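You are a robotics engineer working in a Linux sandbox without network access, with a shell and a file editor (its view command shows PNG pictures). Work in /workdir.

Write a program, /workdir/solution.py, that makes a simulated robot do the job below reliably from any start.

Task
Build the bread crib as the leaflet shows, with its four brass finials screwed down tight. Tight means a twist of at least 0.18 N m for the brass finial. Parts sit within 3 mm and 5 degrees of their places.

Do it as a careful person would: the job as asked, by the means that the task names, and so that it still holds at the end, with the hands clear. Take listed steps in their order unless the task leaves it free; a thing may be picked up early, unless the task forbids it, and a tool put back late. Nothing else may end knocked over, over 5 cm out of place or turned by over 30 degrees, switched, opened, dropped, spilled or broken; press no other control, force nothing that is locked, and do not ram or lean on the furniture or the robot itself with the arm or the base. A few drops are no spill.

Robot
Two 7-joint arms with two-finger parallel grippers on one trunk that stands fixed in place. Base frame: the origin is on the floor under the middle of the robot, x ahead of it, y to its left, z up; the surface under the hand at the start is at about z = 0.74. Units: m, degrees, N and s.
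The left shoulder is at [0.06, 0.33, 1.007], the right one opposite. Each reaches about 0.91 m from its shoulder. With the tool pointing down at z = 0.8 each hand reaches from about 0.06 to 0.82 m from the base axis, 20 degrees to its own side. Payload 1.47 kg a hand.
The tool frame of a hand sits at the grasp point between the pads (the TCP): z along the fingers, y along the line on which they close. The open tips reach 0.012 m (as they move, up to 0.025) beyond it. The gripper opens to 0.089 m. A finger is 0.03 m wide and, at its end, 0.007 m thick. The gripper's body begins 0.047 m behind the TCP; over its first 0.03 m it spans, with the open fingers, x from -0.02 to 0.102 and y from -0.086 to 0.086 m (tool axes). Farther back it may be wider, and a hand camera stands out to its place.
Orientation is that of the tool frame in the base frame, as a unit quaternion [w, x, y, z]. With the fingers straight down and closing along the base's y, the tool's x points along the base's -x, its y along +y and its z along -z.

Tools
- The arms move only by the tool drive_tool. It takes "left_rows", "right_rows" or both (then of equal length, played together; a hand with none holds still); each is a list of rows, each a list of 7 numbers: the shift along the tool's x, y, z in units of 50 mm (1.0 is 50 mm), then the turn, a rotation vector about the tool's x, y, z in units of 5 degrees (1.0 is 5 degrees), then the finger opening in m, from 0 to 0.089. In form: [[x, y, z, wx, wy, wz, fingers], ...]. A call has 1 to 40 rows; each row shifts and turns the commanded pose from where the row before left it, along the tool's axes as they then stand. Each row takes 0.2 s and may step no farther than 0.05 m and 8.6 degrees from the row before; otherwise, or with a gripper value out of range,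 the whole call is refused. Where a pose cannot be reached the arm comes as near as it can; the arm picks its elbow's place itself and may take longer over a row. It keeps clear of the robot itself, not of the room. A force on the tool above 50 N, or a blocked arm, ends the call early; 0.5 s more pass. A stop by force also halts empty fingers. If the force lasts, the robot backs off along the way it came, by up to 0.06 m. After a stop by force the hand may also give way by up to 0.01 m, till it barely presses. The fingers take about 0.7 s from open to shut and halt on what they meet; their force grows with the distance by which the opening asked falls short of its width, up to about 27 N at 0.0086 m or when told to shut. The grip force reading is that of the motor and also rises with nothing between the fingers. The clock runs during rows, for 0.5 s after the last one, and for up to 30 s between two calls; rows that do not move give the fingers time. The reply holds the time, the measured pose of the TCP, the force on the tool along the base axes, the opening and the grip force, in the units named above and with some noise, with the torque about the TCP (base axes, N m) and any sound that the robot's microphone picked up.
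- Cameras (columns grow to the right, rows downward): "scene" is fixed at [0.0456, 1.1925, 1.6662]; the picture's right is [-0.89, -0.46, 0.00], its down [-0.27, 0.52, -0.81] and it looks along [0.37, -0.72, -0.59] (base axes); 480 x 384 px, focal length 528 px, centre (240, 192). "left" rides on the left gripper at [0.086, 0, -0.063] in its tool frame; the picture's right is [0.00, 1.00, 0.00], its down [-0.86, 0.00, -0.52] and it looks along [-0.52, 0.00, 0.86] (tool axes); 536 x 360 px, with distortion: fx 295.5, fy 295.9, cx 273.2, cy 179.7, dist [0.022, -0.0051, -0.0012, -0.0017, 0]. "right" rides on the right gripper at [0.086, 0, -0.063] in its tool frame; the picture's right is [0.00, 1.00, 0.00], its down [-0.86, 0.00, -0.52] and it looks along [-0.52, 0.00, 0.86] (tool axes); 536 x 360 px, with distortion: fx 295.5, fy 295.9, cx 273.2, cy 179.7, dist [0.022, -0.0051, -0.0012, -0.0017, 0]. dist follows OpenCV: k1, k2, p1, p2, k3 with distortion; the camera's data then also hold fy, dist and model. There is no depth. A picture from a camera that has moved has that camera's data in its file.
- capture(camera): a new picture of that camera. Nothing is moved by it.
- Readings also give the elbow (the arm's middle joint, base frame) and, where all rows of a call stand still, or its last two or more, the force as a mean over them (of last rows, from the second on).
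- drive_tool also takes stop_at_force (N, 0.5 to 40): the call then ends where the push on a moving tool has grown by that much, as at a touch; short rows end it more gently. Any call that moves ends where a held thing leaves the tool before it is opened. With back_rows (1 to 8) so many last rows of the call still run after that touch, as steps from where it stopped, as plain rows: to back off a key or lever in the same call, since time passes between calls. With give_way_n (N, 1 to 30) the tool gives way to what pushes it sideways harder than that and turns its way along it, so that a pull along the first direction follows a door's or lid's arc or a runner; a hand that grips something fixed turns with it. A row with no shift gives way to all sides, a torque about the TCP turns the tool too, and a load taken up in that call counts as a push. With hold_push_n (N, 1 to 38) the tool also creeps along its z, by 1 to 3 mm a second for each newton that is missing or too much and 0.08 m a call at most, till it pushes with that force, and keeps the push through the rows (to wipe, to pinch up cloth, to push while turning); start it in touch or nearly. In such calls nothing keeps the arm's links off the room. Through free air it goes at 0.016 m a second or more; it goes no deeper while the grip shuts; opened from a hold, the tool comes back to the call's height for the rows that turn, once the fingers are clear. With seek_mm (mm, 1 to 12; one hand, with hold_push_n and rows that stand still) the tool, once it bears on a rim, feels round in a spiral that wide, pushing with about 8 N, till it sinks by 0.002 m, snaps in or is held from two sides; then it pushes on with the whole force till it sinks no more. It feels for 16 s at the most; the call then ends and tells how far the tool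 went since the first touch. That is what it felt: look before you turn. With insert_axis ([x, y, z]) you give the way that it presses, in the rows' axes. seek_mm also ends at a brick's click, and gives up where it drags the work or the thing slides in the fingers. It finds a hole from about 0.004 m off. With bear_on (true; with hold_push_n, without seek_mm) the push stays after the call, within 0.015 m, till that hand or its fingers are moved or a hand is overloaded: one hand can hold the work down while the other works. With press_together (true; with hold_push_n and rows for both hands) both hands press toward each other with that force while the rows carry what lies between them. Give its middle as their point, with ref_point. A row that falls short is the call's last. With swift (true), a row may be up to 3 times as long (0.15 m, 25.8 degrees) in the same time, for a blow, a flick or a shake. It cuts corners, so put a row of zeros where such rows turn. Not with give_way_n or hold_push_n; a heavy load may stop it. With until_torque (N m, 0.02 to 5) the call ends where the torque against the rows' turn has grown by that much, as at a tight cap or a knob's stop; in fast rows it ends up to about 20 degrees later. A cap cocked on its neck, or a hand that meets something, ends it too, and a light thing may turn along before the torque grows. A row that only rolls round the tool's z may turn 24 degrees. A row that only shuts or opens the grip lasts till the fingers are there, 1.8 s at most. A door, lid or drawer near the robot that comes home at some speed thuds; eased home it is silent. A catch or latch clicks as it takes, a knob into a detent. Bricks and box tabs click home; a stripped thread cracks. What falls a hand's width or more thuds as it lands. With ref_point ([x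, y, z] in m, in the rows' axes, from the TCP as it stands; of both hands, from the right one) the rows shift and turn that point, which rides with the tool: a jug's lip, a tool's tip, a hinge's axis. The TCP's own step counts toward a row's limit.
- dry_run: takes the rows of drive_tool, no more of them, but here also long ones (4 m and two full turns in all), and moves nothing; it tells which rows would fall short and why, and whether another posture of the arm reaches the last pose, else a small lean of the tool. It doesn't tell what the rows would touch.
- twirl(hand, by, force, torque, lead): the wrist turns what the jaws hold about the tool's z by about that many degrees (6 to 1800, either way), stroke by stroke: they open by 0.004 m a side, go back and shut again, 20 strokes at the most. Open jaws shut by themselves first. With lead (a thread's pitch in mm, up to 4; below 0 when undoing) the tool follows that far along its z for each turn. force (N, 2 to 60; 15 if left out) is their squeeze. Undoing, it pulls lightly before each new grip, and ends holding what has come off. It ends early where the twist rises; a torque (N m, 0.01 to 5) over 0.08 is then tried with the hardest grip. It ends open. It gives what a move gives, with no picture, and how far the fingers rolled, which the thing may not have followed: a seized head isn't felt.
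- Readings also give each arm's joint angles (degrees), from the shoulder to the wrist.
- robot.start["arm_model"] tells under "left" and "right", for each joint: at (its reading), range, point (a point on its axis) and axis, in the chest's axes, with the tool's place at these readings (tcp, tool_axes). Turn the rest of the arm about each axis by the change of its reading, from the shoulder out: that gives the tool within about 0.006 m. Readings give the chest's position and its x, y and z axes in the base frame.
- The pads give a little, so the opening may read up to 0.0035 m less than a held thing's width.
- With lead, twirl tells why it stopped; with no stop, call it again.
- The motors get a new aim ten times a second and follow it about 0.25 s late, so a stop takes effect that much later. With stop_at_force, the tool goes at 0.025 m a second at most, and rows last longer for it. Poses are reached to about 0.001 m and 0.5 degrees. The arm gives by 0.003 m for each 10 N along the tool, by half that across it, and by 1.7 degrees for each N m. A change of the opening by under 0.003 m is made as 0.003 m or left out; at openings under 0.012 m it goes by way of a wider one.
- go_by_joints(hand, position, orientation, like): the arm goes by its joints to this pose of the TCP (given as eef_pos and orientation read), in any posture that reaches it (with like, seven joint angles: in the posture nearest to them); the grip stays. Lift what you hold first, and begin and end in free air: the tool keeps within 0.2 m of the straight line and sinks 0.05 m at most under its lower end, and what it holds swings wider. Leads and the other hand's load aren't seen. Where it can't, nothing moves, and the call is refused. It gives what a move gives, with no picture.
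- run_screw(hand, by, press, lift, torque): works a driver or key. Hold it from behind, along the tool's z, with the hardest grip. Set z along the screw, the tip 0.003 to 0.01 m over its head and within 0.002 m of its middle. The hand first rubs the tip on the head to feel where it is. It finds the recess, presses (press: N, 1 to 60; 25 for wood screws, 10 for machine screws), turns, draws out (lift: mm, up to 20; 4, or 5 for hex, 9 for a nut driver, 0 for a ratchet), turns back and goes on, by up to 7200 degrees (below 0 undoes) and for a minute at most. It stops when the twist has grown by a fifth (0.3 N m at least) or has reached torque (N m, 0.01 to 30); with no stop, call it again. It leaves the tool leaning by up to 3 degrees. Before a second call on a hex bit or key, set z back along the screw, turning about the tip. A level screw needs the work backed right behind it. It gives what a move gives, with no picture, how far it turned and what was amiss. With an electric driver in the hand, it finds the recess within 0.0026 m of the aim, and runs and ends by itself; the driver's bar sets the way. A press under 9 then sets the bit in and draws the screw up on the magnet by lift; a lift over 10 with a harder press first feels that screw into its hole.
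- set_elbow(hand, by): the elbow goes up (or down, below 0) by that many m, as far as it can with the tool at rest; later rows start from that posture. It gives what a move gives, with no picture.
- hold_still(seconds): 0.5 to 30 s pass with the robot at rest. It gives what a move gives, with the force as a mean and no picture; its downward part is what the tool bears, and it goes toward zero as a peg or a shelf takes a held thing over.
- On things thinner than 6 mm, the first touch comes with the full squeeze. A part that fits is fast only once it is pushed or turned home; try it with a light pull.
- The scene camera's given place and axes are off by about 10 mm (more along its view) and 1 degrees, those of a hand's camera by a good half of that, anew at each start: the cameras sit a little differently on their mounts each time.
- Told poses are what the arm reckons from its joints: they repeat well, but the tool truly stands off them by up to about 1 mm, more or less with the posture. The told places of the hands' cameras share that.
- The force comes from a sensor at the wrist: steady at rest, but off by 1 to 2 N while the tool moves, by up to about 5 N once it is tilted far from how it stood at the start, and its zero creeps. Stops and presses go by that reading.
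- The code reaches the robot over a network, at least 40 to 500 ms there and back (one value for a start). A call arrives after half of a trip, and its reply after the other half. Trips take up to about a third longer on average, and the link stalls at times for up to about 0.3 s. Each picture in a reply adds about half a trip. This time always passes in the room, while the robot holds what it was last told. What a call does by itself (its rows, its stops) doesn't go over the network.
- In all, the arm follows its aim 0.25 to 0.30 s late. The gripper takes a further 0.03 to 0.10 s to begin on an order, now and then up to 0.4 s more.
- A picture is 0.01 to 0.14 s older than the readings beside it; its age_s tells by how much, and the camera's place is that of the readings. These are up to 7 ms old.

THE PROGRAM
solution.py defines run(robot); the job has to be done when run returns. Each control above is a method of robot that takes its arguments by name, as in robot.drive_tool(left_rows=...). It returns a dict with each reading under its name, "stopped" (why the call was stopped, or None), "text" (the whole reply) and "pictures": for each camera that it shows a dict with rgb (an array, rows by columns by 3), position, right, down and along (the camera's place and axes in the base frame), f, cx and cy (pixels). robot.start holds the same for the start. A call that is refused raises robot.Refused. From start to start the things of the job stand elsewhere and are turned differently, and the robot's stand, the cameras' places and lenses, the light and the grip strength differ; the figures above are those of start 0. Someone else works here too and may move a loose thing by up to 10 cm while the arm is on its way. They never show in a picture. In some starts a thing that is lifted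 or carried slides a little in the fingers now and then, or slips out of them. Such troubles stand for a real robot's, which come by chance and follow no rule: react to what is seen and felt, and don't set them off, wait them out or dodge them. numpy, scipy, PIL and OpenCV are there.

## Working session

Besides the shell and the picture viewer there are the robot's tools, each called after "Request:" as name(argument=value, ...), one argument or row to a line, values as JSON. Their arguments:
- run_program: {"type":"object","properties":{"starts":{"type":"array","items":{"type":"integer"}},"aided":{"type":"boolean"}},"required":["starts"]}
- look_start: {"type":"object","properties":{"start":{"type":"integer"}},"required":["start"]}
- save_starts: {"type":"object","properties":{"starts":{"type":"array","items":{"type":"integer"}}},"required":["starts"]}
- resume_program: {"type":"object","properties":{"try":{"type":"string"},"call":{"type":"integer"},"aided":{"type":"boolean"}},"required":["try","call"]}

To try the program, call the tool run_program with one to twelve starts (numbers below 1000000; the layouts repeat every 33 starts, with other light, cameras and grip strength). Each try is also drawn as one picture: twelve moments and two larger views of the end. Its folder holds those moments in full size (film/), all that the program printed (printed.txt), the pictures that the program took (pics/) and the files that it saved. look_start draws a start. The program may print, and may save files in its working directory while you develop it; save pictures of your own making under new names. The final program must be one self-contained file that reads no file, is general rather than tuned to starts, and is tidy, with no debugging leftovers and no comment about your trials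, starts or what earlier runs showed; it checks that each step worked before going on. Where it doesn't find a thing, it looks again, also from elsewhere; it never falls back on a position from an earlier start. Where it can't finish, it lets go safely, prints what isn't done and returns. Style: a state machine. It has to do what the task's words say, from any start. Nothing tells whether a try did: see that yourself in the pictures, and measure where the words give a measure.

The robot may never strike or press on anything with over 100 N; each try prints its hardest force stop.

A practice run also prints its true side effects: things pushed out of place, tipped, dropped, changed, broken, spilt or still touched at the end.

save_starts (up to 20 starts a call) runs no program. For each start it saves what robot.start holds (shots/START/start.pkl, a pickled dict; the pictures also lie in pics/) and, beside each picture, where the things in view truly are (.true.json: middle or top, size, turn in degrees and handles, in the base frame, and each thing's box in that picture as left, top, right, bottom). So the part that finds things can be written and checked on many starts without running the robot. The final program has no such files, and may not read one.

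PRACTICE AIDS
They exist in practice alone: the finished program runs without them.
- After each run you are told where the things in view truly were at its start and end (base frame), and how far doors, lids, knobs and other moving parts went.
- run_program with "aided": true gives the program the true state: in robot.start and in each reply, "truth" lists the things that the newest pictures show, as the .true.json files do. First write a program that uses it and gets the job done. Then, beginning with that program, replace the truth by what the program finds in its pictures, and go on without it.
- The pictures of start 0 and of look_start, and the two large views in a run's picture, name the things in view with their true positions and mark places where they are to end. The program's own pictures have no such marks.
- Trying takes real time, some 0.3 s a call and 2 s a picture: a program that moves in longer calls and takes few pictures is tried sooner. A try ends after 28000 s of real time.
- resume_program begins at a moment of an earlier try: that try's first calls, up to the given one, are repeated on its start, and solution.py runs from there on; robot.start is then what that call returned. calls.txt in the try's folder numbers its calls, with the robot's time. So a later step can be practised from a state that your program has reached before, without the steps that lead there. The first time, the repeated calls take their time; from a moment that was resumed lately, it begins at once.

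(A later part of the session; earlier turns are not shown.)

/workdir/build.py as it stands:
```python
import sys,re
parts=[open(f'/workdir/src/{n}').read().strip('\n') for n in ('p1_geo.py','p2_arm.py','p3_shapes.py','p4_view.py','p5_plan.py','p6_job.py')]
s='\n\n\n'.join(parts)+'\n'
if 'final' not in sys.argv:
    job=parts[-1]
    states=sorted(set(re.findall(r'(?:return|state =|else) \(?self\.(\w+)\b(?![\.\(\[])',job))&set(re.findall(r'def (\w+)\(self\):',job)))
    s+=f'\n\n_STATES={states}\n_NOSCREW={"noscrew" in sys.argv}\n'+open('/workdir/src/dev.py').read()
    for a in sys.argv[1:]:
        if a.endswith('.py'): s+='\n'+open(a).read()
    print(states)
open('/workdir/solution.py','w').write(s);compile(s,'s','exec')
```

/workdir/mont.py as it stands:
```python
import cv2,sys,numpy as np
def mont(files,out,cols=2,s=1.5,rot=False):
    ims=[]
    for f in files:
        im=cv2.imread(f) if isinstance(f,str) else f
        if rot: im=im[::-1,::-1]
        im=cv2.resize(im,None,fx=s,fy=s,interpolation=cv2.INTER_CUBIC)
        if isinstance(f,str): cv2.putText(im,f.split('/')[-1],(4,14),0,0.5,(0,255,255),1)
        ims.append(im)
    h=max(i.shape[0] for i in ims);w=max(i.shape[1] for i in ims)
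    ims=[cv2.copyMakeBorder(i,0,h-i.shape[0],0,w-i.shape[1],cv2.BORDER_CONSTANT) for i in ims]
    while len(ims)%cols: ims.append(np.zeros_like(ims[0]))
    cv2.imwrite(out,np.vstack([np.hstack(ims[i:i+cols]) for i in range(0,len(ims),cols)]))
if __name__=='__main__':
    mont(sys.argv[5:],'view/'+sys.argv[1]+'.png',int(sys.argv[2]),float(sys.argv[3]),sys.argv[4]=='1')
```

```bash
cd /workdir && python build.py noscrew
```

```text
['align', 'approach', 'carry', 'choose', 'finish', 'give_up', 'grasp', 'insert', 'inspect', 'pull', 'recover', 'regrip', 'release', 'screw', 'survey', 'tighten']
```

Request:
run_program(
  starts=[0,6],
  aided=true,
)

```text
start 0: the program ran to its end; ended at 930 s after 320 calls; force stops 0; side effects: none; picture: runs/018_start0/film.png
truly, at the start (base frame, m): crib base middle [0.442, 0.164, 0.807], turned -179.0 degrees; ash spindle middle [0.564, 0.499, 0.804], turned -90.0 degrees; ash spindle middle [0.564, 0.453, 0.804], turned -90.0 degrees; ash spindle middle [0.564, 0.407, 0.804], turned -90.0 degrees; ash spindle middle [0.564, 0.361, 0.804], turned -90.0 degrees; ash spindle middle [0.616, 0.499, 0.804], turned -90.0 degrees; ash spindle middle [0.616, 0.453, 0.804], turned -90.0 degrees; ash spindle middle [0.616, 0.407, 0.804], turned -90.0 degrees; ash spindle middle [0.616, 0.361, 0.804], turned -90.0 degrees; turned post middle [0.587, -0.206, 0.782], turned -158.0 degrees; turned post middle [0.632, -0.002, 0.782], turned 61.0 degrees; turned post middle [0.549, -0.358, 0.782], turned -52.0 degrees; turned post middle [0.622, 0.143, 0.782], turned 107.0 degrees; long rail middle [0.753, 0.54, 0.748], turned 109.0 degrees; short rail middle [0.783, 0.153, 0.748], turned 86.0 degrees; long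 rail middle [0.709, 0.187, 0.748], turned -85.0 degrees
truly, at the end (base frame, m): crib base middle [0.442, 0.164, 0.807], turned -179.0 degrees; ash spindle middle [0.495, 0.113, 0.804], turned 179.0 degrees; ash spindle middle [0.443, 0.112, 0.804], turned 178.0 degrees; ash spindle middle [0.442, 0.216, 0.804], turned -111.0 degrees; ash spindle middle [0.338, 0.162, 0.804], turned 90.0 degrees; ash spindle middle [0.494, 0.217, 0.804], turned -120.0 degrees; ash spindle middle [0.546, 0.165, 0.804], turned 143.0 degrees; ash spindle middle [0.391, 0.111, 0.804], turned 61.0 degrees; ash spindle middle [0.39, 0.215, 0.804], turned -121.0 degrees; turned post middle [0.34, 0.11, 0.806], turned -26.0 degrees; turned post middle [0.547, 0.114, 0.806], turned 51.0 degrees; turned post middle [0.337, 0.214, 0.806], turned 77.0 degrees; turned post middle [0.546, 0.217, 0.806], turned -173.0 degrees; long rail middle [0.444, 0.112, 0.856], turned -179.0 degrees; short rail middle [0.339, 0.162, 0.856], turned 91.0 degrees; long rail middle [0.442, 0.216, 0.856], turned 1.0 degrees
carry: stopped in row 15 (right hand): the held thing left the tool; the commanded pose is now the measured one
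The crib is built and its finials are tight.
real 820 cpu 45 sim 930.2

start 6: the program ran to its end; ended at 1295 s after 435 calls; force stops 0; side effects: none; picture: runs/018_start6/film.png
truly, at the start (base frame, m): crib base middle [0.595, 0.0, 0.807], turned -90.0 degrees; ash spindle middle [0.564, 0.349, 0.804], turned -90.0 degrees; ash spindle middle [0.564, 0.303, 0.804], turned -90.0 degrees; ash spindle middle [0.564, 0.257, 0.804], turned -90.0 degrees; ash spindle middle [0.564, 0.211, 0.804], turned -90.0 degrees; ash spindle middle [0.616, 0.349, 0.804], turned -90.0 degrees; ash spindle middle [0.616, 0.303, 0.804], turned -90.0 degrees; ash spindle middle [0.616, 0.257, 0.804], turned -90.0 degrees; ash spindle middle [0.616, 0.211, 0.804], turned -90.0 degrees; turned post middle [0.69, -0.332, 0.782], turned -25.0 degrees; turned post middle [0.774, -0.343, 0.782], turned 100.0 degrees; turned post middle [0.409, -0.238, 0.782], turned -146.0 degrees; turned post middle [0.509, -0.475, 0.782], turned -122.0 degrees; long rail middle [0.6, 0.157, 0.748], turned 1.0 degrees; short rail middle [0.708, -0.092, 0.748], turned -91.0 degrees; long rail middle [0.797, 0.296, 0.748], turned 161.0 degrees
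truly, at the end (base frame, m): crib base middle [0.596, 0.0, 0.807], turned -91.0 degrees; ash spindle middle [0.647, -0.001, 0.804], turned -162.0 degrees; ash spindle middle [0.597, 0.104, 0.804], turned -51.0 degrees; ash spindle middle [0.544, 0.052, 0.804], turned 9.0 degrees; ash spindle middle [0.544, 0.0, 0.804], turned 158.0 degrees; ash spindle middle [0.647, -0.053, 0.804], turned 148.0 degrees; ash spindle middle [0.648, 0.051, 0.804], turned -30.0 degrees; ash spindle middle [0.595, -0.104, 0.804], turned -112.0 degrees; ash spindle middle [0.543, -0.052, 0.804], turned 168.0 degrees; turned post middle [0.646, -0.105, 0.806], turned -65.0 degrees; turned post middle [0.542, -0.104, 0.806], turned 50.0 degrees; turned post middle [0.648, 0.103, 0.806], turned -46.0 degrees; turned post middle [0.544, 0.104, 0.806], turned 37.0 degrees; long rail middle [0.544, 0.0, 0.856], turned -90.0 degrees; short rail middle [0.597, 0.104, 0.856], turned 179.0 degrees; long rail middle [0.648, -0.001, 0.856], turned 90.0 degrees
approach: the spindle is not where it was
align: something is in the way of the finial
The crib is built and its finials are tight.
real 1145 cpu 123 sim 1295.2
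```

```bash
cd /workdir; ls runs/018_start0; grep -v '^\[[0-9 ]*\] \(choose\|approach\|grasp\|carry\|align\|insert\) ' runs/018_start0/log.txt | cut -c1-170 | sed -n '1,45p;100,235p'
```

```text
calls.txt
film
film.png
log.txt
pics
printed.txt
solution.py
[0 0] survey right w 0.0887
[47 115]     fit  base 0.94 [-0.4  2.7 -0.3] [-0.  -0.1 -1.3]
[47 115]     fit  spindle 0.91 [-0.2 -1.  -0. ] [ 0.   0.  -0.2]
[47 115]     fit  spindle 0.88 [-0.2 -0.9 -0. ] [ 0.   0.  -0.4]
[47 115]     fit  spindle 0.97 [-0.2 -1.1 -0. ] [-0.  -0.   1.6]
[47 115]     fit  spindle 0.87 [-0.2 -0.9 -0. ] [ 0.  -0.  -0.5]
[47 115]     fit  spindle 0.97 [-0.1 -1.1 -0. ] [-0.   0.  -0.2]
[47 115]     fit  spindle 0.90 [ 0.1 -0.8 -0. ] [ 0.  -0.  -0.1]
[47 115]     fit  spindle 0.99 [-0.  -1.4 -0. ] [ 0.  -0.  -0.7]
[47 115]     fit  spindle 0.96 [ 0.2 -1.1 -0. ] [-0.  -0.1  0.3]
[47 115]      [('base', 443, 164, 0), ('leaflet', 908, 134, 0), ('rack', 591, 431, 0), ('spindle', 565, 499, 0), ('spindle', 617, 499, 0), ('spindle', 565, 453, 0), ('spi
[47 115]     -> left spindle cost 0.5 open 0.032 [565. 499. 860.] [41.5 -0.   0. ] None cpu 3
[49 129]     fit  spindle 0.95 [-1.  -0.9  0. ] [-0.  -0.   0.4]
[50 134]     lower False h 0.4 e [-0.3  0.1  0.4] [ 0.1 -0.1 -0.2] F [-0.1, -0.2, 0.1] J [53, 61]
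[52 141]     -> left spindle cost -0.1 open 0.032 [495. 112. 860.] [-2.3 -0.   0. ] crib cpu 0
[53 141]     fit held spindle 0.65 [ 0.3 -0.4 -0.2] [ 0.  -0.3 -0. ]
[53 141]     fit  base 0.94 [0.1 0.1 0. ] [ 0.  0. -0.]
[54 148]     lower False h 27.7 e [-0.3 -0.2 -1.3] [-0.1  0.  -0. ] F [-0.1, 0.1, 0.1] J [74, 19]
[55 148]     fit held spindle 0.03 [0.6 0.2 0.2] [-0.1  0.8  0. ]
[55 148]     fit  base 0.90 [-0.6  0.2  0. ] [ 0. -0.  0.]
[56 154]     lower True h 0.8 e [ 1.1 -0.6  0. ] [-0.1 -0.1 -0.1] F [0.5, 0.1, 0.4] J [69, 21]
[56 154] release left w 0.0121
[59 157]     fit  spindle 0.87 [-0.6 -0.1  0. ] [-0.   0.   0.4]
[59 157]     -> left spindle cost 0.5 open 0.032 [617. 499. 860.] [43.1 -0.   0. ] None cpu 2
[61 164]     fit  spindle 0.95 [-0.9 -0.6 -0. ] [-0.   0.  -0.6]
[62 169]     lower False h 0.2 e [-0.2 -0.2  0.2] [0.1 0.  0.1] F [0.0, 0.0, 0.0] J [42, 59]
[64 175]     -> left spindle cost -0.1 open 0.032 [493. 217. 860.] [45.9 -0.1  0.1] crib cpu 0
[65 175]     fit held spindle 0.65 [ 0.8  0.1 -0.6] [-0.2 -0.2 -0. ]
[65 175]     fit  base 0.93 [ 0.8 -0.3 -0. ] [-0.  -0.   0.1]
[66 182]     lower False h 27.7 e [ 0.2 -0.2 -1.3] [ 0.1 -0.2 -0. ] F [0.1, 0.2, 0.2] J [64, 50]
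[67 182]     fit held spindle 0.35 [ 0.7 -0.3  0. ] [ 0.2  2.1 -0. ]
[67 182]     fit  base 0.91 [-0.7 -0.1 -0. ] [-0. -0.  0.]
[68 187]     lower True h 1.3 e [0.1 0.2 0. ] [-0.1 -0.  -0. ] F [-0.2, 0.6, 0.9] J [64, 54]
[68 187] release left w 0.0121
[71 190]     fit  spindle 0.92 [-0.6 -0.7  0. ] [-0.  -0.   0.8]
[71 190]     -> left spindle cost 0.5 open 0.032 [617. 453. 860.] [47.5 -0.   0. ] None cpu 2
[73 196]     fit  spindle 0.90 [-0.9 -0.6 -0. ] [ 0.   0.  -0.4]
[74 201]     lower False h 0.2 e [-0.3 -0.4  0.2] [ 0.1 -0.2  0.2] F [0.0, 0.1, 0.0] J [43, 64]
[76 208]     -> left spindle cost 0.0 open 0.032 [546. 165. 860.] [-39.8   0.    0. ] crib cpu 0
[77 208]     fit held spindle 0.64 [ 1.  -0.1 -0.3] [-0.  -0.2 -0. ]
[77 208]     fit  base 0.91 [-0.1 -0.2  0. ] [-0.   0.  -0.1]
[78 215]     lower False h 27.6 e [ 0.5 -0.9 -1.4] [-0.2  0.2 -0.2] F [-0.1, 0.1, -0.2] J [71, -15]
[79 215]     fit held spindle 0.26 [0.6 0.  1. ] [0.1 1.4 0. ]
[79 215]     fit  base 0.88 [-0.1  0.2  0. ] [-0.   0.   0.1]
[80 221]     lower True h -0.5 e [ 0.8 -1.1  0. ] [ 0.1  0.1 -0.3] F [0.1, 0.1, -0.1] J [67, -14]
[137 383]     fit held spindle 0.84 [ 0.1  0.2 -0.8] [ 0.1  0.1 -0. ]
[137 383]     fit  base 0.83 [ 0.3 -0.2  0. ] [-0.  -0.   0.1]
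[138 390]     lower False h 28.1 e [-0.6 -0.5 -0.9] [ 0.1  0.2 -0.2] F [-0.1, -0.3, -0.4] J [50, 30]
[139 390]     fit held spindle 0.25 [ 1.1 -0.2 -0.5] [ 0.1  0.8 -0. ]
[139 390]     fit  base 0.81 [-0.4  0.1  0.1] [-0.  0.  0.]
[140 396]     lower True h 1.3 e [-0.8 -1.1  0. ] [ 0.4  0.2 -0.2] F [-0.5, 0.3, 0.3] J [53, 31]
[140 396] release left w 0.0121
[143 399]     fit  spindle 0.71 [-1.8  0.1  0. ] [ 0.  -0.   0.2]
[143 399]     -> left post cost 0.5 open 0.045 [632.  -2. 826.] [ 0.1 -0.   0. ] None cpu 2
[145 405]     fit  post 0.92 [-0.6  0.3  0. ] [-0.  -0.   0.8]
[146 411]     lower False h 0.5 e [ 0.8 -0.1  0.5] [0.1 0.3 0.2] F [-0.1, -0.3, -0.4] J [46, 20]
[148 416]     -> left post cost 0.4 open 0.045 [547. 113. 850.] [-14.6   0.    0.1] crib cpu 0
[149 416]     fit held post 0.80 [-0.1  0.  -0.3] [-0.  -0.7  0. ]
[149 416]     fit  base 0.91 [-0.2  0.5 -0. ] [ 0.   0.  -0.1]
[150 419]     lower False h 121.3 e [-0.3  0.9  0.3] [-0.2  0.3 -0. ] F [-0.1, -0.3, -0.5] J [66, 1]
[151 419]     fit held post 0.78 [ 1.   0.2 -0.2] [-0.1 -0.2  0. ]
[151 419]     fit  base 0.90 [ 0.  -0.2 -0.1] [-0.  0.  0.]
[152 428]     lower True h 1.1 e [1.  0.1 0. ] [ 0.1 -0.1 -0.1] F [0.3, -0.8, 0.5] J [57, 8]
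[152 428] release left w 0.0260
[155 432]     fit  post 0.78 [0.6 1.1 0. ] [-0. -0. -1.]
[155 432]     -> left post cost 0.5 open 0.045 [622. 143. 826.] [-11.6  -0.   -0. ] None cpu 1
[157 435]     fit  post 0.70 [-0.5  0.1  0. ] [-0.  -0.   0.1]
[158 442]     lower False h 0.5 e [ 0.2 -0.3  0.5] [0.1 0.1 0.1] F [-0.2, -0.1, -0.3] J [49, 11]
[160 447]     -> left post cost 0.4 open 0.045 [545. 217. 850.] [62.3  0.   0.1] crib cpu 0
[161 447]     fit held post 0.73 [-1.   0.1  0.2] [0.  0.4 0. ]
[161 447]     fit  base 0.89 [ 0.  0. -0.] [-0.   0.   0.2]
[162 450]     lower False h 120.3 e [-0.2 -0.2 -0.7] [0.1 0.1 0.3] F [-0.3, -0.2, -0.6] J [47, 67]
[163 450]     fit held post 0.73 [-0.4 -0.1  0.3] [0.  0.4 0. ]
[163 450]     fit  base 0.90 [-0.   0.1 -0. ] [-0.  0.  0.]
[164 459]     lower True h 0.3 e [ 0.1 -0.4  0. ] [-0.3  0.   0.3] F [-0.1, -0.1, -0.1] J [44, 74]
[164 459] release left w 0.0260
[167 462]     fit  post 0.77 [0.7 0.2 0. ] [-0.  -0.   1.5]
[167 462]     -> right post cost 0.5 open 0.045 [ 549. -358.  826.] [ 3.3 -0.   0. ] None cpu 1
[170 473]     fit  post 0.95 [-0.4  0.   0. ] [-0.  -0.1  0.6]
[171 479]     lower False h -0.4 e [ 0.4  0.3 -0.4] [-0.3  0.1 -0. ] F [0.0, 0.1, -0.6] J [6, -2]
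[173 487]     -> right post cost 0.5 open 0.045 [337. 214. 850.] [67.  -0.1  0. ] crib cpu 0
[174 487]     fit held post 0.80 [-0.8  0.  -1. ] [ 0.2  0.7 -0. ]
[174 487]     fit  base 0.88 [ 1.  -0.3  0. ] [-0. -0.  0.]
[175 490]     lower False h 120.9 e [-0.3  0.1 -0.1] [-0.3  0.2  0. ] F [0.1, -0.1, -0.6] J [40, -54]
[176 490]     fit held post 0.82 [-0.2  0.3  0.4] [ 0.   0.3 -0. ]
[176 490]     fit  base 0.86 [-0.1  0.1  0. ] [-0. -0.  0.]
[177 499]     lower True h 0.5 e [0.2 0.  0. ] [-0.2  0.3  0.1] F [0.3, 0.0, 0.1] J [36, -51]
[177 499] release right w 0.0257
[180 502]     fit  post 0.87 [-0.8 -0.   0. ] [ 0.  -0.   0.1]
[180 502]     -> right post cost 0.5 open 0.045 [ 587. -207.  826.] [-3.2 -0.  -0. ] None cpu 0
[182 508]     fit  post 0.96 [-0.5  0.1  0. ] [ 0.  -0.1 -0.3]
[183 515]     lower False h 0.5 e [-0.5 -0.8  0.5] [-0.1  0.3 -0.1] F [0.3, -0.1, -0.3] J [9, 7]
[185 522]     -> right post cost 0.7 open 0.045 [340. 110. 850.] [83.9 -0.  -0.1] crib cpu 0
[186 522]     fit held post 0.65 [ 0.2 -0.2  0.3] [ 0.4  1.  -0. ]
[186 522]     fit  base 0.81 [-0.3 -0.   0. ] [ 0. -0. -0.]
[187 525]     lower False h 121.2 e [0.1 0.2 0.2] [-0.4  0.2 -0. ] F [0.3, 0.0, -0.4] J [38, -77]
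[188 525]     fit held post 0.77 [-0.4  0.1 -0.1] [ 0.2  0.4 -0. ]
[188 525]     fit  base 0.81 [0.1 0.1 0. ] [ 0. -0.  0.]
[189 534]     lower True h 0.6 e [ 0.7 -0.4  0. ] [-0.1  0.2 -0. ] F [0.1, -0.3, 0.6] J [35, -71]
[189 534] release right w 0.0257
[192 538]     fit  post 0.87 [ 0.2 -0.1  0. ] [ 0.  -0.  -0.8]
[192 538]     -> left long rail cost 0.6 open 0.044 [710. 186. 768.] [-72.6  -0.   -0. ] None cpu 1
[195 552]     fit  long rail 0.99 [-0.5 -0.2  0. ] [-0.  -0.  -0.1]
[196 561]     lower False h 1.1 e [ 1.5 -0.9  1.1] [-0.1 -0.   0.2] F [-0.1, -0.1, -0.6] J [32, -58]
[198 567]     -> left long rail cost 0.4 open 0.044 [442. 216. 876.] [17.5 -0.1  0. ] crib cpu 0
[199 567]     fit held long rail 0.76 [-1.5 -0.   0.7] [-0.   0.4  0. ]
[199 567]     fit  base 0.80 [-1.  -0.2  0. ] [-0. -0. -0.]
[200 570]     lower False h 36.7 e [ 0.2 -0.1 -0.3] [-0.  -0.1 -0.2] F [0.0, -0.1, -1.2] J [35, 11]
[201 570]     fit held long rail 0.76 [-0.   0.  -0.1] [-0.  -0.1 -0. ]
[201 570]     fit  base 0.83 [-0. -0.  0.] [-0. -0.  0.]
[202 577]     lower True h 1.3 e [ 0.8 -0.   0. ] [ 0.1 -0.2 -0.1] F [0.1, 0.2, -0.1] J [36, 13]
[202 577] release left w 0.0240
[205 580]     fit  long rail 0.91 [ 0.3 -0.1  0. ] [-0.   0.1 -0.1]
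[205 580]     -> left long rail cost 1.9 open 0.044 [752. 539. 767.] [-87.7   0.2   6. ] None cpu 0
[207 585]     fit  long rail 0.99 [-0.8 -1.   0. ] [-0. -0. -0.]
[208 594]     lower False h -0.7 e [-0.1 -0.3 -0.7] [-0.1 -0.2  0.3] F [-0.1, -0.1, -0.6] J [19, -79]
[210 602]     -> left long rail cost 0.4 open 0.044 [442. 112. 876.] [30.6 -0.   0. ] crib cpu 0
[211 602]     fit held long rail 0.77 [-1.2  0.1 -2.9] [0.  0.3 0. ]
[211 602]     fit  base 0.79 [ 0.3  0.3 -0. ] [ 0.  -0.  -0.1]
[212 604]     lower False h 36.4 e [ 0.6 -0.3 -0.6] [-0.1 -0.2 -0.1] F [-0.3, -0.1, -1.2] J [34, 29]
[213 604]     fit held long rail 0.77 [ 0.  -0.  -0.1] [ 0.   0.1 -0.1]
[213 604]     fit  base 0.79 [0.  0.1 0. ] [ 0. -0.  0.]
[214 611]     lower True h 1.1 e [ 0.7 -0.2  0. ] [-0.  -0.4 -0.1] F [-0.2, 0.2, -0.5] J [34, 32]
[214 611] release left w 0.0240
[217 614]     fit  long rail 0.98 [ 0.4 -0.3  0. ] [-0.   0.1 -0.1]
[217 614]     -> right short rail cost 0.5 open 0.044 [ 721. -180.  768.] [54.2 -0.   0. ] None cpu 1
[220 626]     fit  short rail 0.99 [-0.1  0.1  0. ] [-0.  0.  0.]
[221 635]     lower False h -0.9 e [ 0.2 -0.5 -0.9] [-0.2 -0.1 -0.1] F [0.1, 0.0, -0.3] J [12, -49]
[223 640]     drive_tool stopped in row 15 (right hand): the held thing left the tool; the commanded pose is now the measured one ['heard: thud']
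[223 640] !! carry Setback('stopped in row 15 (right hand): the held thing left the tool; the commanded pose is now the measured one')
[223 640] recover right w 0.0000
[224 641] survey right w 0.0121
[250 695]     fit  base 0.82 [ 0.5 -0.4  0. ] [0. 0. 0.]
[250 695]      [('base', 443, 164, 0), ('leaflet', 908, 134, 0), ('rack', 590, 431, 0), ('short rail', 783, 153, 0), ('short rail', 705, -15, 0), ('finial', 475, -171, 0)
[250 695]     -> right short rail cost 1.8 open 0.044 [704. -15. 767.] [67.2 -2.3  5.5] None cpu 1
[252 704]     fit  short rail 0.99 [-0.1 -0.1  0. ] [-0. -0.  0.]
[253 713]     lower False h -0.4 e [ 0.4  0.7 -0.4] [-0.2 -0.  -0. ] F [0.1, 0.2, 0.0] J [9, -61]
[255 719]     -> right short rail cost 0.4 open 0.044 [546. 165. 876.] [45.3 -0.1  0.1] crib cpu 0
[256 719]     fit held short rail 0.52 [-0.3 -0.2 -2.4] [-0.  -0.4  0.1]
[256 719]     fit  base 0.78 [-0.3 -0.2  0.1] [0.  0.  0.2]
[257 722]     lower False h 29.3 e [0.7 0.3 0.3] [-0.2  0.   0. ] F [0.2, -0.2, -0.8] J [14, -42]
[258 722]     fit held short rail 0.70 [ 0.4 -0.1 -0.1] [-0.  -0.4  0.1]
[258 722]     fit  base 0.76 [0.1 0.2 0.1] [ 0. -0. -0.]
[259 728]     lower True h 0.4 e [0.3 0.6 0. ] [-0.2  0.2  0. ] F [0.1, 0.3, 0.4] J [14, -41]
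[259 728] release right w 0.0240
[262 731]     fit  short rail 0.99 [0.6 0.2 0. ] [-0.  -0.   0.1]
[262 731]     -> left short rail cost 3.1 open 0.044 [780. 153. 769.] [-79.9   2.1  11.8] None cpu 0
[265 747]     fit  short rail 0.99 [-1.1  0.1 -0. ] [-0.   0.  -0.2]
[266 756]     lower False h 0.8 e [ 1.  -1.5  0.8] [ 0.1  0.1 -0.1] F [-0.6, -0.3, -0.9] J [12, -72]
[268 763]     -> left short rail cost 0.5 open 0.044 [338. 162. 876.] [-57.9   0.    0.1] crib cpu 0
[269 763]     fit held short rail 0.75 [-2.  -0.7  4.2] [-0.   0.4 -0. ]
[269 763]     fit  base 0.65 [ 0.2  0.4 -0. ] [-0.   0.  -0.1]
[270 766]     lower False h 29.5 e [0.8 0.1 0.5] [ 0.  -0.  -0.2] F [-0.2, -0.1, -1.0] J [21, -66]
[271 766]     fit held short rail 0.74 [-0.   0.6  0.1] [-0.1  0.1 -0. ]
[271 766]     fit  base 0.62 [-0.1  0.1 -0. ] [-0.  0. -0.]
[272 772]     lower True h 0.7 e [0.7 0.1 0. ] [-0.4 -0.1 -0. ] F [-0.6, 0.0, -0.9] J [22, -66]
[272 772] release left w 0.0240
[275 774]     fit  short rail 0.97 [ 0.3  0.1 -0. ] [-0.   0.  -0.1]
[275 774]     -> right finial cost 0.5 open 0.045 [451. -15. 770.] [ 1.1 -0.   0. ] None cpu 2
[278 788]     fit  finial 0.81 [ 0.4  0.2 -0. ] [ 0.  -0.   0.1]
[279 797]     lower False h -0.1 e [ 1.2 -0.1 -0.1] [-0.1 -0.1 -0.1] F [0.1, 0.2, -0.7] J [15, 7]
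[281 805]     -> right finial cost 1.1 open 0.045 [339. 111. 894.] [133.5  -0.1   0. ] crib cpu 0
[282 805]     fit held finial 0.39 [ 0.8 -0.1 -2.7] [ 0. -0.  0.]
[282 805]     fit  base 0.75 [ 0.6 -0.1  0. ] [0.  0.  0.1]
[283 808]     lower False h 20.6 e [ 0.7  0.3 -0.4] [-0.1 -0.1 -0.2] F [0.4, -0.5, -0.9] J [38, -125]
[284 808]     fit held finial 0.43 [ 0.7 -0.1 -0.4] [ 0.  -0.2  0. ]
[284 808]     fit  base 0.76 [-0.   0.   0.1] [0. 0. 0.]
[285 811]     lower True h 13.9 e [1.3 0.7 0. ] [-0.1 -0.2 -0.2] F [0.6, -0.5, -0.6] J [38, -125]
[286 812]     drive_tool None ['heard: thud']
[286 812]     -> left finial cost 0.5 open 0.045 [ 475. -171.  770.] [ 0.4 -0.   0. ] None cpu 1
[290 831]     fit  finial 0.75 [-0.4 -0.1 -0. ] [-0.  -0.   0.2]
[291 840]     lower False h -0.8 e [ 0.1  0.3 -0.8] [-0.  -0.1  0.1] F [0.0, -0.1, -0.3] J [29, 15]
[293 848]     -> left finial cost 1.2 open 0.045 [338. 214. 894.] [133.6  -0.    0.1] crib cpu 0
[294 848]     fit held finial 0.44 [ 0.9 -0.2 -2.8] [ 0.   0.6 -0. ]
[294 848]     fit  base 0.74 [-1.2 -0.1 -0.1] [-0.   0.  -0.1]
[295 851]     lower False h 19.9 e [-0.   0.5 -1.1] [ 0.1 -0.1  0.1] F [-0.2, -0.3, -1.0] J [20, 123]
[296 851]     fit held finial 0.47 [ 0.   0.1 -0.9] [-0.  -0.1  0. ]
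[296 851]     fit  base 0.74 [ 0.3 -0.1 -0. ] [-0.  0.  0.]
[297 854]     lower True h 9.1 e [-0.6  1.3  0. ] [ 0.  -0.1  0. ] F [0.0, 0.1, -0.6] J [20, 123]
[298 856]     -> left finial cost 0.5 open 0.045 [494. -88. 770.] [-6.1 -0.  -0. ] None cpu 1
[300 863]     fit  finial 0.62 [-0.3  0.2  0. ] [-0.  -0.   0.1]
```

View /workdir/runs/018_start0/film.png

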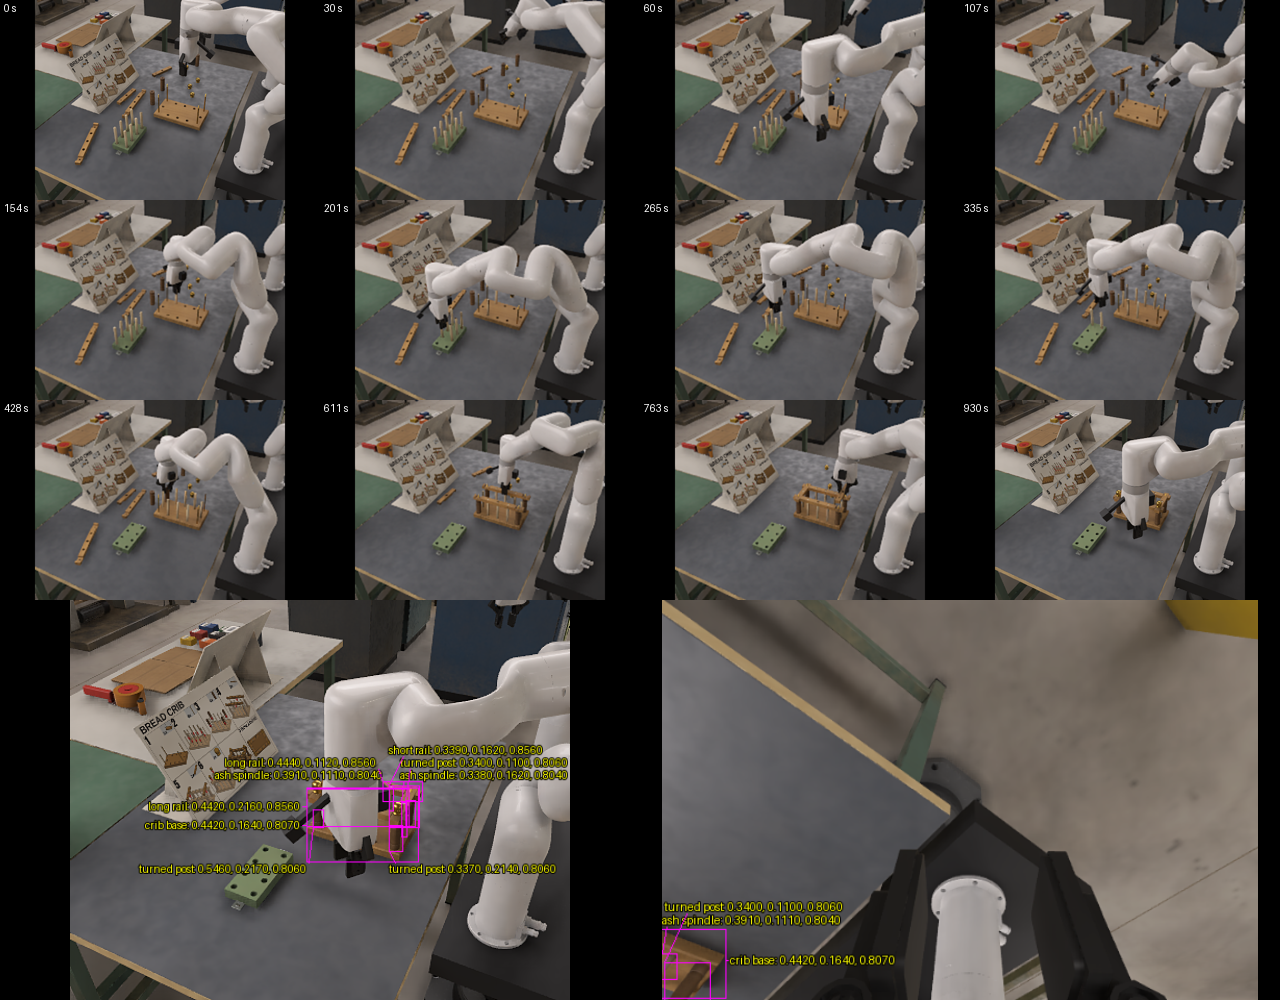

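```bash
cd /workdir && tail -n 32 runs/018_start0/log.txt | grep -v '^\[[0-9 ]*\] \(choose\|approach\|grasp\|carry\|align\|insert\) ' | cut -c1-150; echo; grep -n -B4 -A3 '!!' runs/018_start6/log.txt | cut -c1-200; grep 'lower True\|heard' runs/018_start6/log.txt | cut -c1-120; ls runs/018_start0/pics | head -5; ls runs/018_start0/pics | wc -l; cat runs/018_start0/pics/$(ls runs/018_start0/pics | grep json | sed -n 5p) | head -c 600; du -sh runs/018_start0; head -3 runs/018_start0/calls.txt | cut -c1-300; df -h . | tail -1
```

```text
[301 871]     lower False h 0.5 e [0.2 0.4 0.5] [-0.   0.3 -0.2] F [-0.2, -0.2, -0.2] J [24, 7]
[303 880]     -> left finial cost 1.3 open 0.045 [545. 217. 894.] [134.   -0.    0.1] crib cpu 0
[304 880]     fit held finial 0.66 [ 0.5 -0.   0.7] [0.  0.1 0. ]
[304 880]     fit  base 0.70 [ 0.1 -0.2  0.1] [0. 0. 0.]
[305 882]     lower False h 21.3 e [-0.1  0.3  0.3] [ 0.2  0.1 -0. ] F [0.1, -0.3, -1.1] J [-1, 134]
[306 882]     fit held finial 0.60 [-0.2 -0.  -0. ] [-0.1  0.5  0. ]
[306 882]     fit  base 0.68 [-0.   0.1  0.1] [0. 0. 0.]
[307 886]     lower True h 7.7 e [-0.4  0.9  0. ] [0.2 0.2 0.1] F [-0.2, -0.2, 0.2] J [-1, 133]
[308 887]     -> right finial cost 0.5 open 0.045 [ 595. -286.  770.] [-4.7 -0.  -0. ] None cpu 0
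[311 897]     fit  finial 0.65 [-0.4  0.9  0. ] [ 0.  -0.  -0.1]
[312 906]     lower False h 0.4 e [-0.2 -1.   0.4] [-0.2 -0.1  0.1] F [0.3, -0.7, -0.6] J [15, 13]
[314 915]     -> right finial cost 1.6 open 0.045 [547. 113. 894.] [138.5  -0.1   0. ] crib cpu 0
[315 915]     fit held finial 0.56 [ 2.  -0.4  0.4] [-0.  0.  0.]
[315 915]     fit  base 0.67 [ 0.7 -0.5 -0. ] [-0.   0.   0.2]
[316 917]     lower False h 21.0 e [-0.2  0.3  0. ] [-0.1 -0.4  0.1] F [0.3, -0.3, -1.6] J [46, -123]
[317 917]     fit held finial 0.42 [ 0.5  0.2 -0.4] [-0.   0.1  0. ]
[317 917]     fit  base 0.65 [-0.1  0.1  0. ] [-0.  0. -0.]
[318 920]     lower True h 13.7 e [0.4 0.4 0. ] [-0.  -0.3  0.1] F [-0.1, -0.4, -0.1] J [46, -123]
[319 922]     drive_tool None ['heard: thud']
[319 922] inspect right w 0.0360
[319 922] finish right w 0.0360

12-[47 123] choose left w 0.0889
13-[47 123]     -> left spindle cost 0.5 open 0.032 [564. 349. 860.] [57.8 -0.   0. ] None cpu 3
14-[47 123] approach left w 0.0889
15-[49 138]     fit  spindle 0.28 [-0.2 -0.1  0. ] [ 0.   0.  -0.5]
16:[49 138] !! approach Setback('the spindle is not where it was')
17-[49 138] recover left w 0.0319
18-[50 140] survey left w 0.0440
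19-[76 196]     fit  base 0.92 [0. 0. 0.] [-0. -0.  0.]
--
390-[328 1027]     lower True h 9.9 e [-0.4 -2.   0. ] [-0.2 -0.1 -0.1] F [-0.3, -0.6, 0.7] J [81, 17]
391-[329 1028] align right w 0.0255
392-[330 1028]     fit held finial 0.71 [-0.1  0.1  0.2] [-0.  -0.4  0. ]
393-[331 1030]     lower True h 13.0 e [-0.3 -1.1  0. ] [ 0.2 -0.1 -0. ] F [-0.1, -0.6, 0.8] J [82, 17]
394:[331 1030] !! align Setback('something is in the way of the finial')
395-[331 1030] recover right w 0.0255
396-[331 1030] survey right w 0.0255
397-[357 1089]     fit  base 0.79 [-0.6 -0.5 -0. ] [0. 0. 0.]
[85 236]     lower True h -0.9 e [ 1.2 -0.5  0. ] [-0.1 -0.1 -0. ] F [0.4, 0.8, 0.2] J [-1, 18]
[97 274]     lower True h -0.4 e [ 0.4 -0.6  0. ] [-0.4 -0.4 -0.3] F [0.0, 0.8, 0.7] J [7, -25]
[109 310]     lower True h 0.2 e [0.7 0.  0. ] [ 0.  -0.1 -0.1] F [-0.4, 0.8, 0.4] J [-8, 82]
[121 346]     lower True h 0.3 e [1.1 0.7 0. ] [ 0.1  0.1 -0.1] F [0.4, 0.6, -0.2] J [20, -66]
[133 382]     lower True h 0.3 e [ 0.5 -0.1  0. ] [-0.3 -0.4  0. ] F [1.4, 0.1, 0.1] J [9, 11]
[145 416]     lower True h -2.6 e [0.6 0.4 0. ] [-0.3 -0.2 -0.2] F [0.8, 1.2, 0.0] J [2, 54]
[157 450]     lower True h 0.1 e [1.1 0.5 0. ] [0.1 0.1 0.1] F [0.3, 1.0, 0.2] J [20, -77]
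[169 485]     lower True h -0.1 e [0.3 0.6 0. ] [-0.3  0.1 -0.1] F [0.5, 1.3, -0.1] J [3, 120]
[211 622]     lower True h 1.0 e [-0.4  1.   0. ] [-0.3  0.4 -0.1] F [0.0, -0.6, 1.0] J [82, -58]
[223 658]     lower True h 1.0 e [-0.1  1.   0. ] [0.1 0.3 0.2] F [0.1, -1.0, 1.2] J [73, 116]
[236 702]     lower True h 0.5 e [0.8 0.5 0. ] [-0.5  0.  -0.3] F [0.6, 0.8, 0.1] J [1, -63]
[248 755]     lower True h 1.3 e [0.7 0.1 0. ] [-0.1  0.1  0. ] F [0.5, 0.6, -0.4] J [5, -61]
[261 800]     lower True h 0.4 e [0.4 0.3 0. ] [-0.2 -0.1 -0.1] F [-0.1, -1.0, 1.0] J [87, 59]
[273 860]     lower True h 0.9 e [-0.3 -0.8  0. ] [-0.  0. -0.] F [0.0, -1.2, 1.2] J [78, 69]
[285 892]     lower True h 0.8 e [0.5 0.1 0. ] [-0.2  0.  -0.1] F [0.0, -0.7, 1.1] J [73, 60]
[297 929]     lower True h 7.8 e [-1.6  0.1  0. ] [-0.  -0.2  0.3] F [-0.2, 0.0, 1.2] J [90, -108]
[307 964]     lower True h 13.7 e [ 0.8 -0.1  0. ] [0.1 0.1 0.3] F [0.0, -1.0, 0.3] J [100, -102]
[318 1015]     lower True h 3.1 e [-0.2 -1.5  0. ] [-0.2 -0.  -0.1] F [-0.3, -0.6, 0.2] J [81, 17]
[323 1021]     lower True h 6.7 e [-0.3 -1.5  0. ] [ 0.  -0.1 -0.1] F [-0.1, -0.9, 0.6] J [81, 17]
[328 1027]     lower True h 9.9 e [-0.4 -2.   0. ] [-0.2 -0.1 -0.1] F [-0.3, -0.6, 0.7] J [81, 17]
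[331 1030]     lower True h 13.0 e [-0.3 -1.1  0. ] [ 0.2 -0.1 -0. ] F [-0.1, -0.6, 0.8] J [82, 17]
[362 1112]     lower True h 3.5 e [0.3 1.  0. ] [-0.2 -0.1 -0.1] F [0.0, -0.6, 0.6] J [82, 17]
[367 1118]     lower True h 3.9 e [0.4 0.6 0. ] [-0.1  0.2 -0. ] F [0.0, -0.7, 0.7] J [82, 17]
[372 1125]     lower True h 4.0 e [0.2 0.9 0. ] [-0.2 -0.1 -0.1] F [0.0, -0.3, 0.9] J [82, 17]
[377 1131]     lower True h 4.3 e [0.1 1.2 0. ] [-0.2 -0.1  0. ] F [-0.3, -0.6, 0.9] J [82, 17]
[382 1138]     lower True h 4.6 e [0.3 1.7 0. ] [-0.1  0.1  0.1] F [-0.2, -0.4, 0.5] J [82, 17]
[387 1144]     lower True h 4.2 e [0.1 1.6 0. ] [-0.2  0.   0.2] F [-0.3, -0.7, 1.2] J [82, 18]
[392 1151]     lower True h 3.5 e [0.5 2.1 0. ] [-0.1  0.1 -0.1] F [0.2, -0.7, 0.9] J [82, 18]
[397 1158]     lower True h 0.6 e [0.2 2.1 0. ] [-0.4  0.1 -0.1] F [-0.1, -1.2, 0.4] J [81, 19]
[410 1203]     lower True h 8.0 e [0.6 0.1 0. ] [-0.1  0.   0. ] F [1.0, 1.0, 0.6] J [-15, 135]
[421 1254]     lower True h 2.4 e [0. 0. 0.] [-0.1  0.1  0.1] F [-0.6, -0.5, 0.7] J [75, 45]
[433 1286]     lower True h 13.8 e [ 0.7 -0.2  0. ] [0.1 0.  0.2] F [-0.4, -0.6, 0.3] J [92, -106]
[434 1287]     drive_tool None ['heard: thud']
000_left.json
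000_left.png
000_right.json
000_right.png
000_scene.json
228
{"position": [0.7398, 0.4999, 1.1994], "right": [0.242, -0.9702, 0.0012], "down": [-0.9702, -0.242, 0.0021], "along": [-0.0018, -0.0017, -1.0], "f": 295.5, "cx": 273.2, "cy": 179.7, "fy": 295.9, "dist": [0.022, -0.0051, -0.0012, -0.0017, 0], "model": "radial", "age_s": 0.117}32M	runs/018_start0
1 8.1 s drive_tool
2 16.0 s drive_tool
3 16.2 s capture
/dev/vda        252G  2.0G   80G   3% /
```

```bash
cd /workdir && ls runs/018_start0/pics | grep png | tail -22 | tr '\n' ' '; python - <<'E'
import cv2,glob
from mont import mont
fs=sorted(glob.glob('runs/018_start0/pics/*.png'))[-12:]
ims=[cv2.imread(f)[120:360,150:400] for f in fs[1::3]+fs[2::3]]
mont(ims,'view/a.png',4,1.6)
E
```

```text
290_right.png 292_right.png 294_right.png 298_right.png 301_right.png 305_right.png 308_left.png 313_left.png 315_left.png 319_left.png 322_right.png 327_right.png 329_right.png 335_left.png 340_left.png 342_left.png 346_left.png 350_left.png 352_left.png 358_right.png 362_right.png 364_right.png 
```

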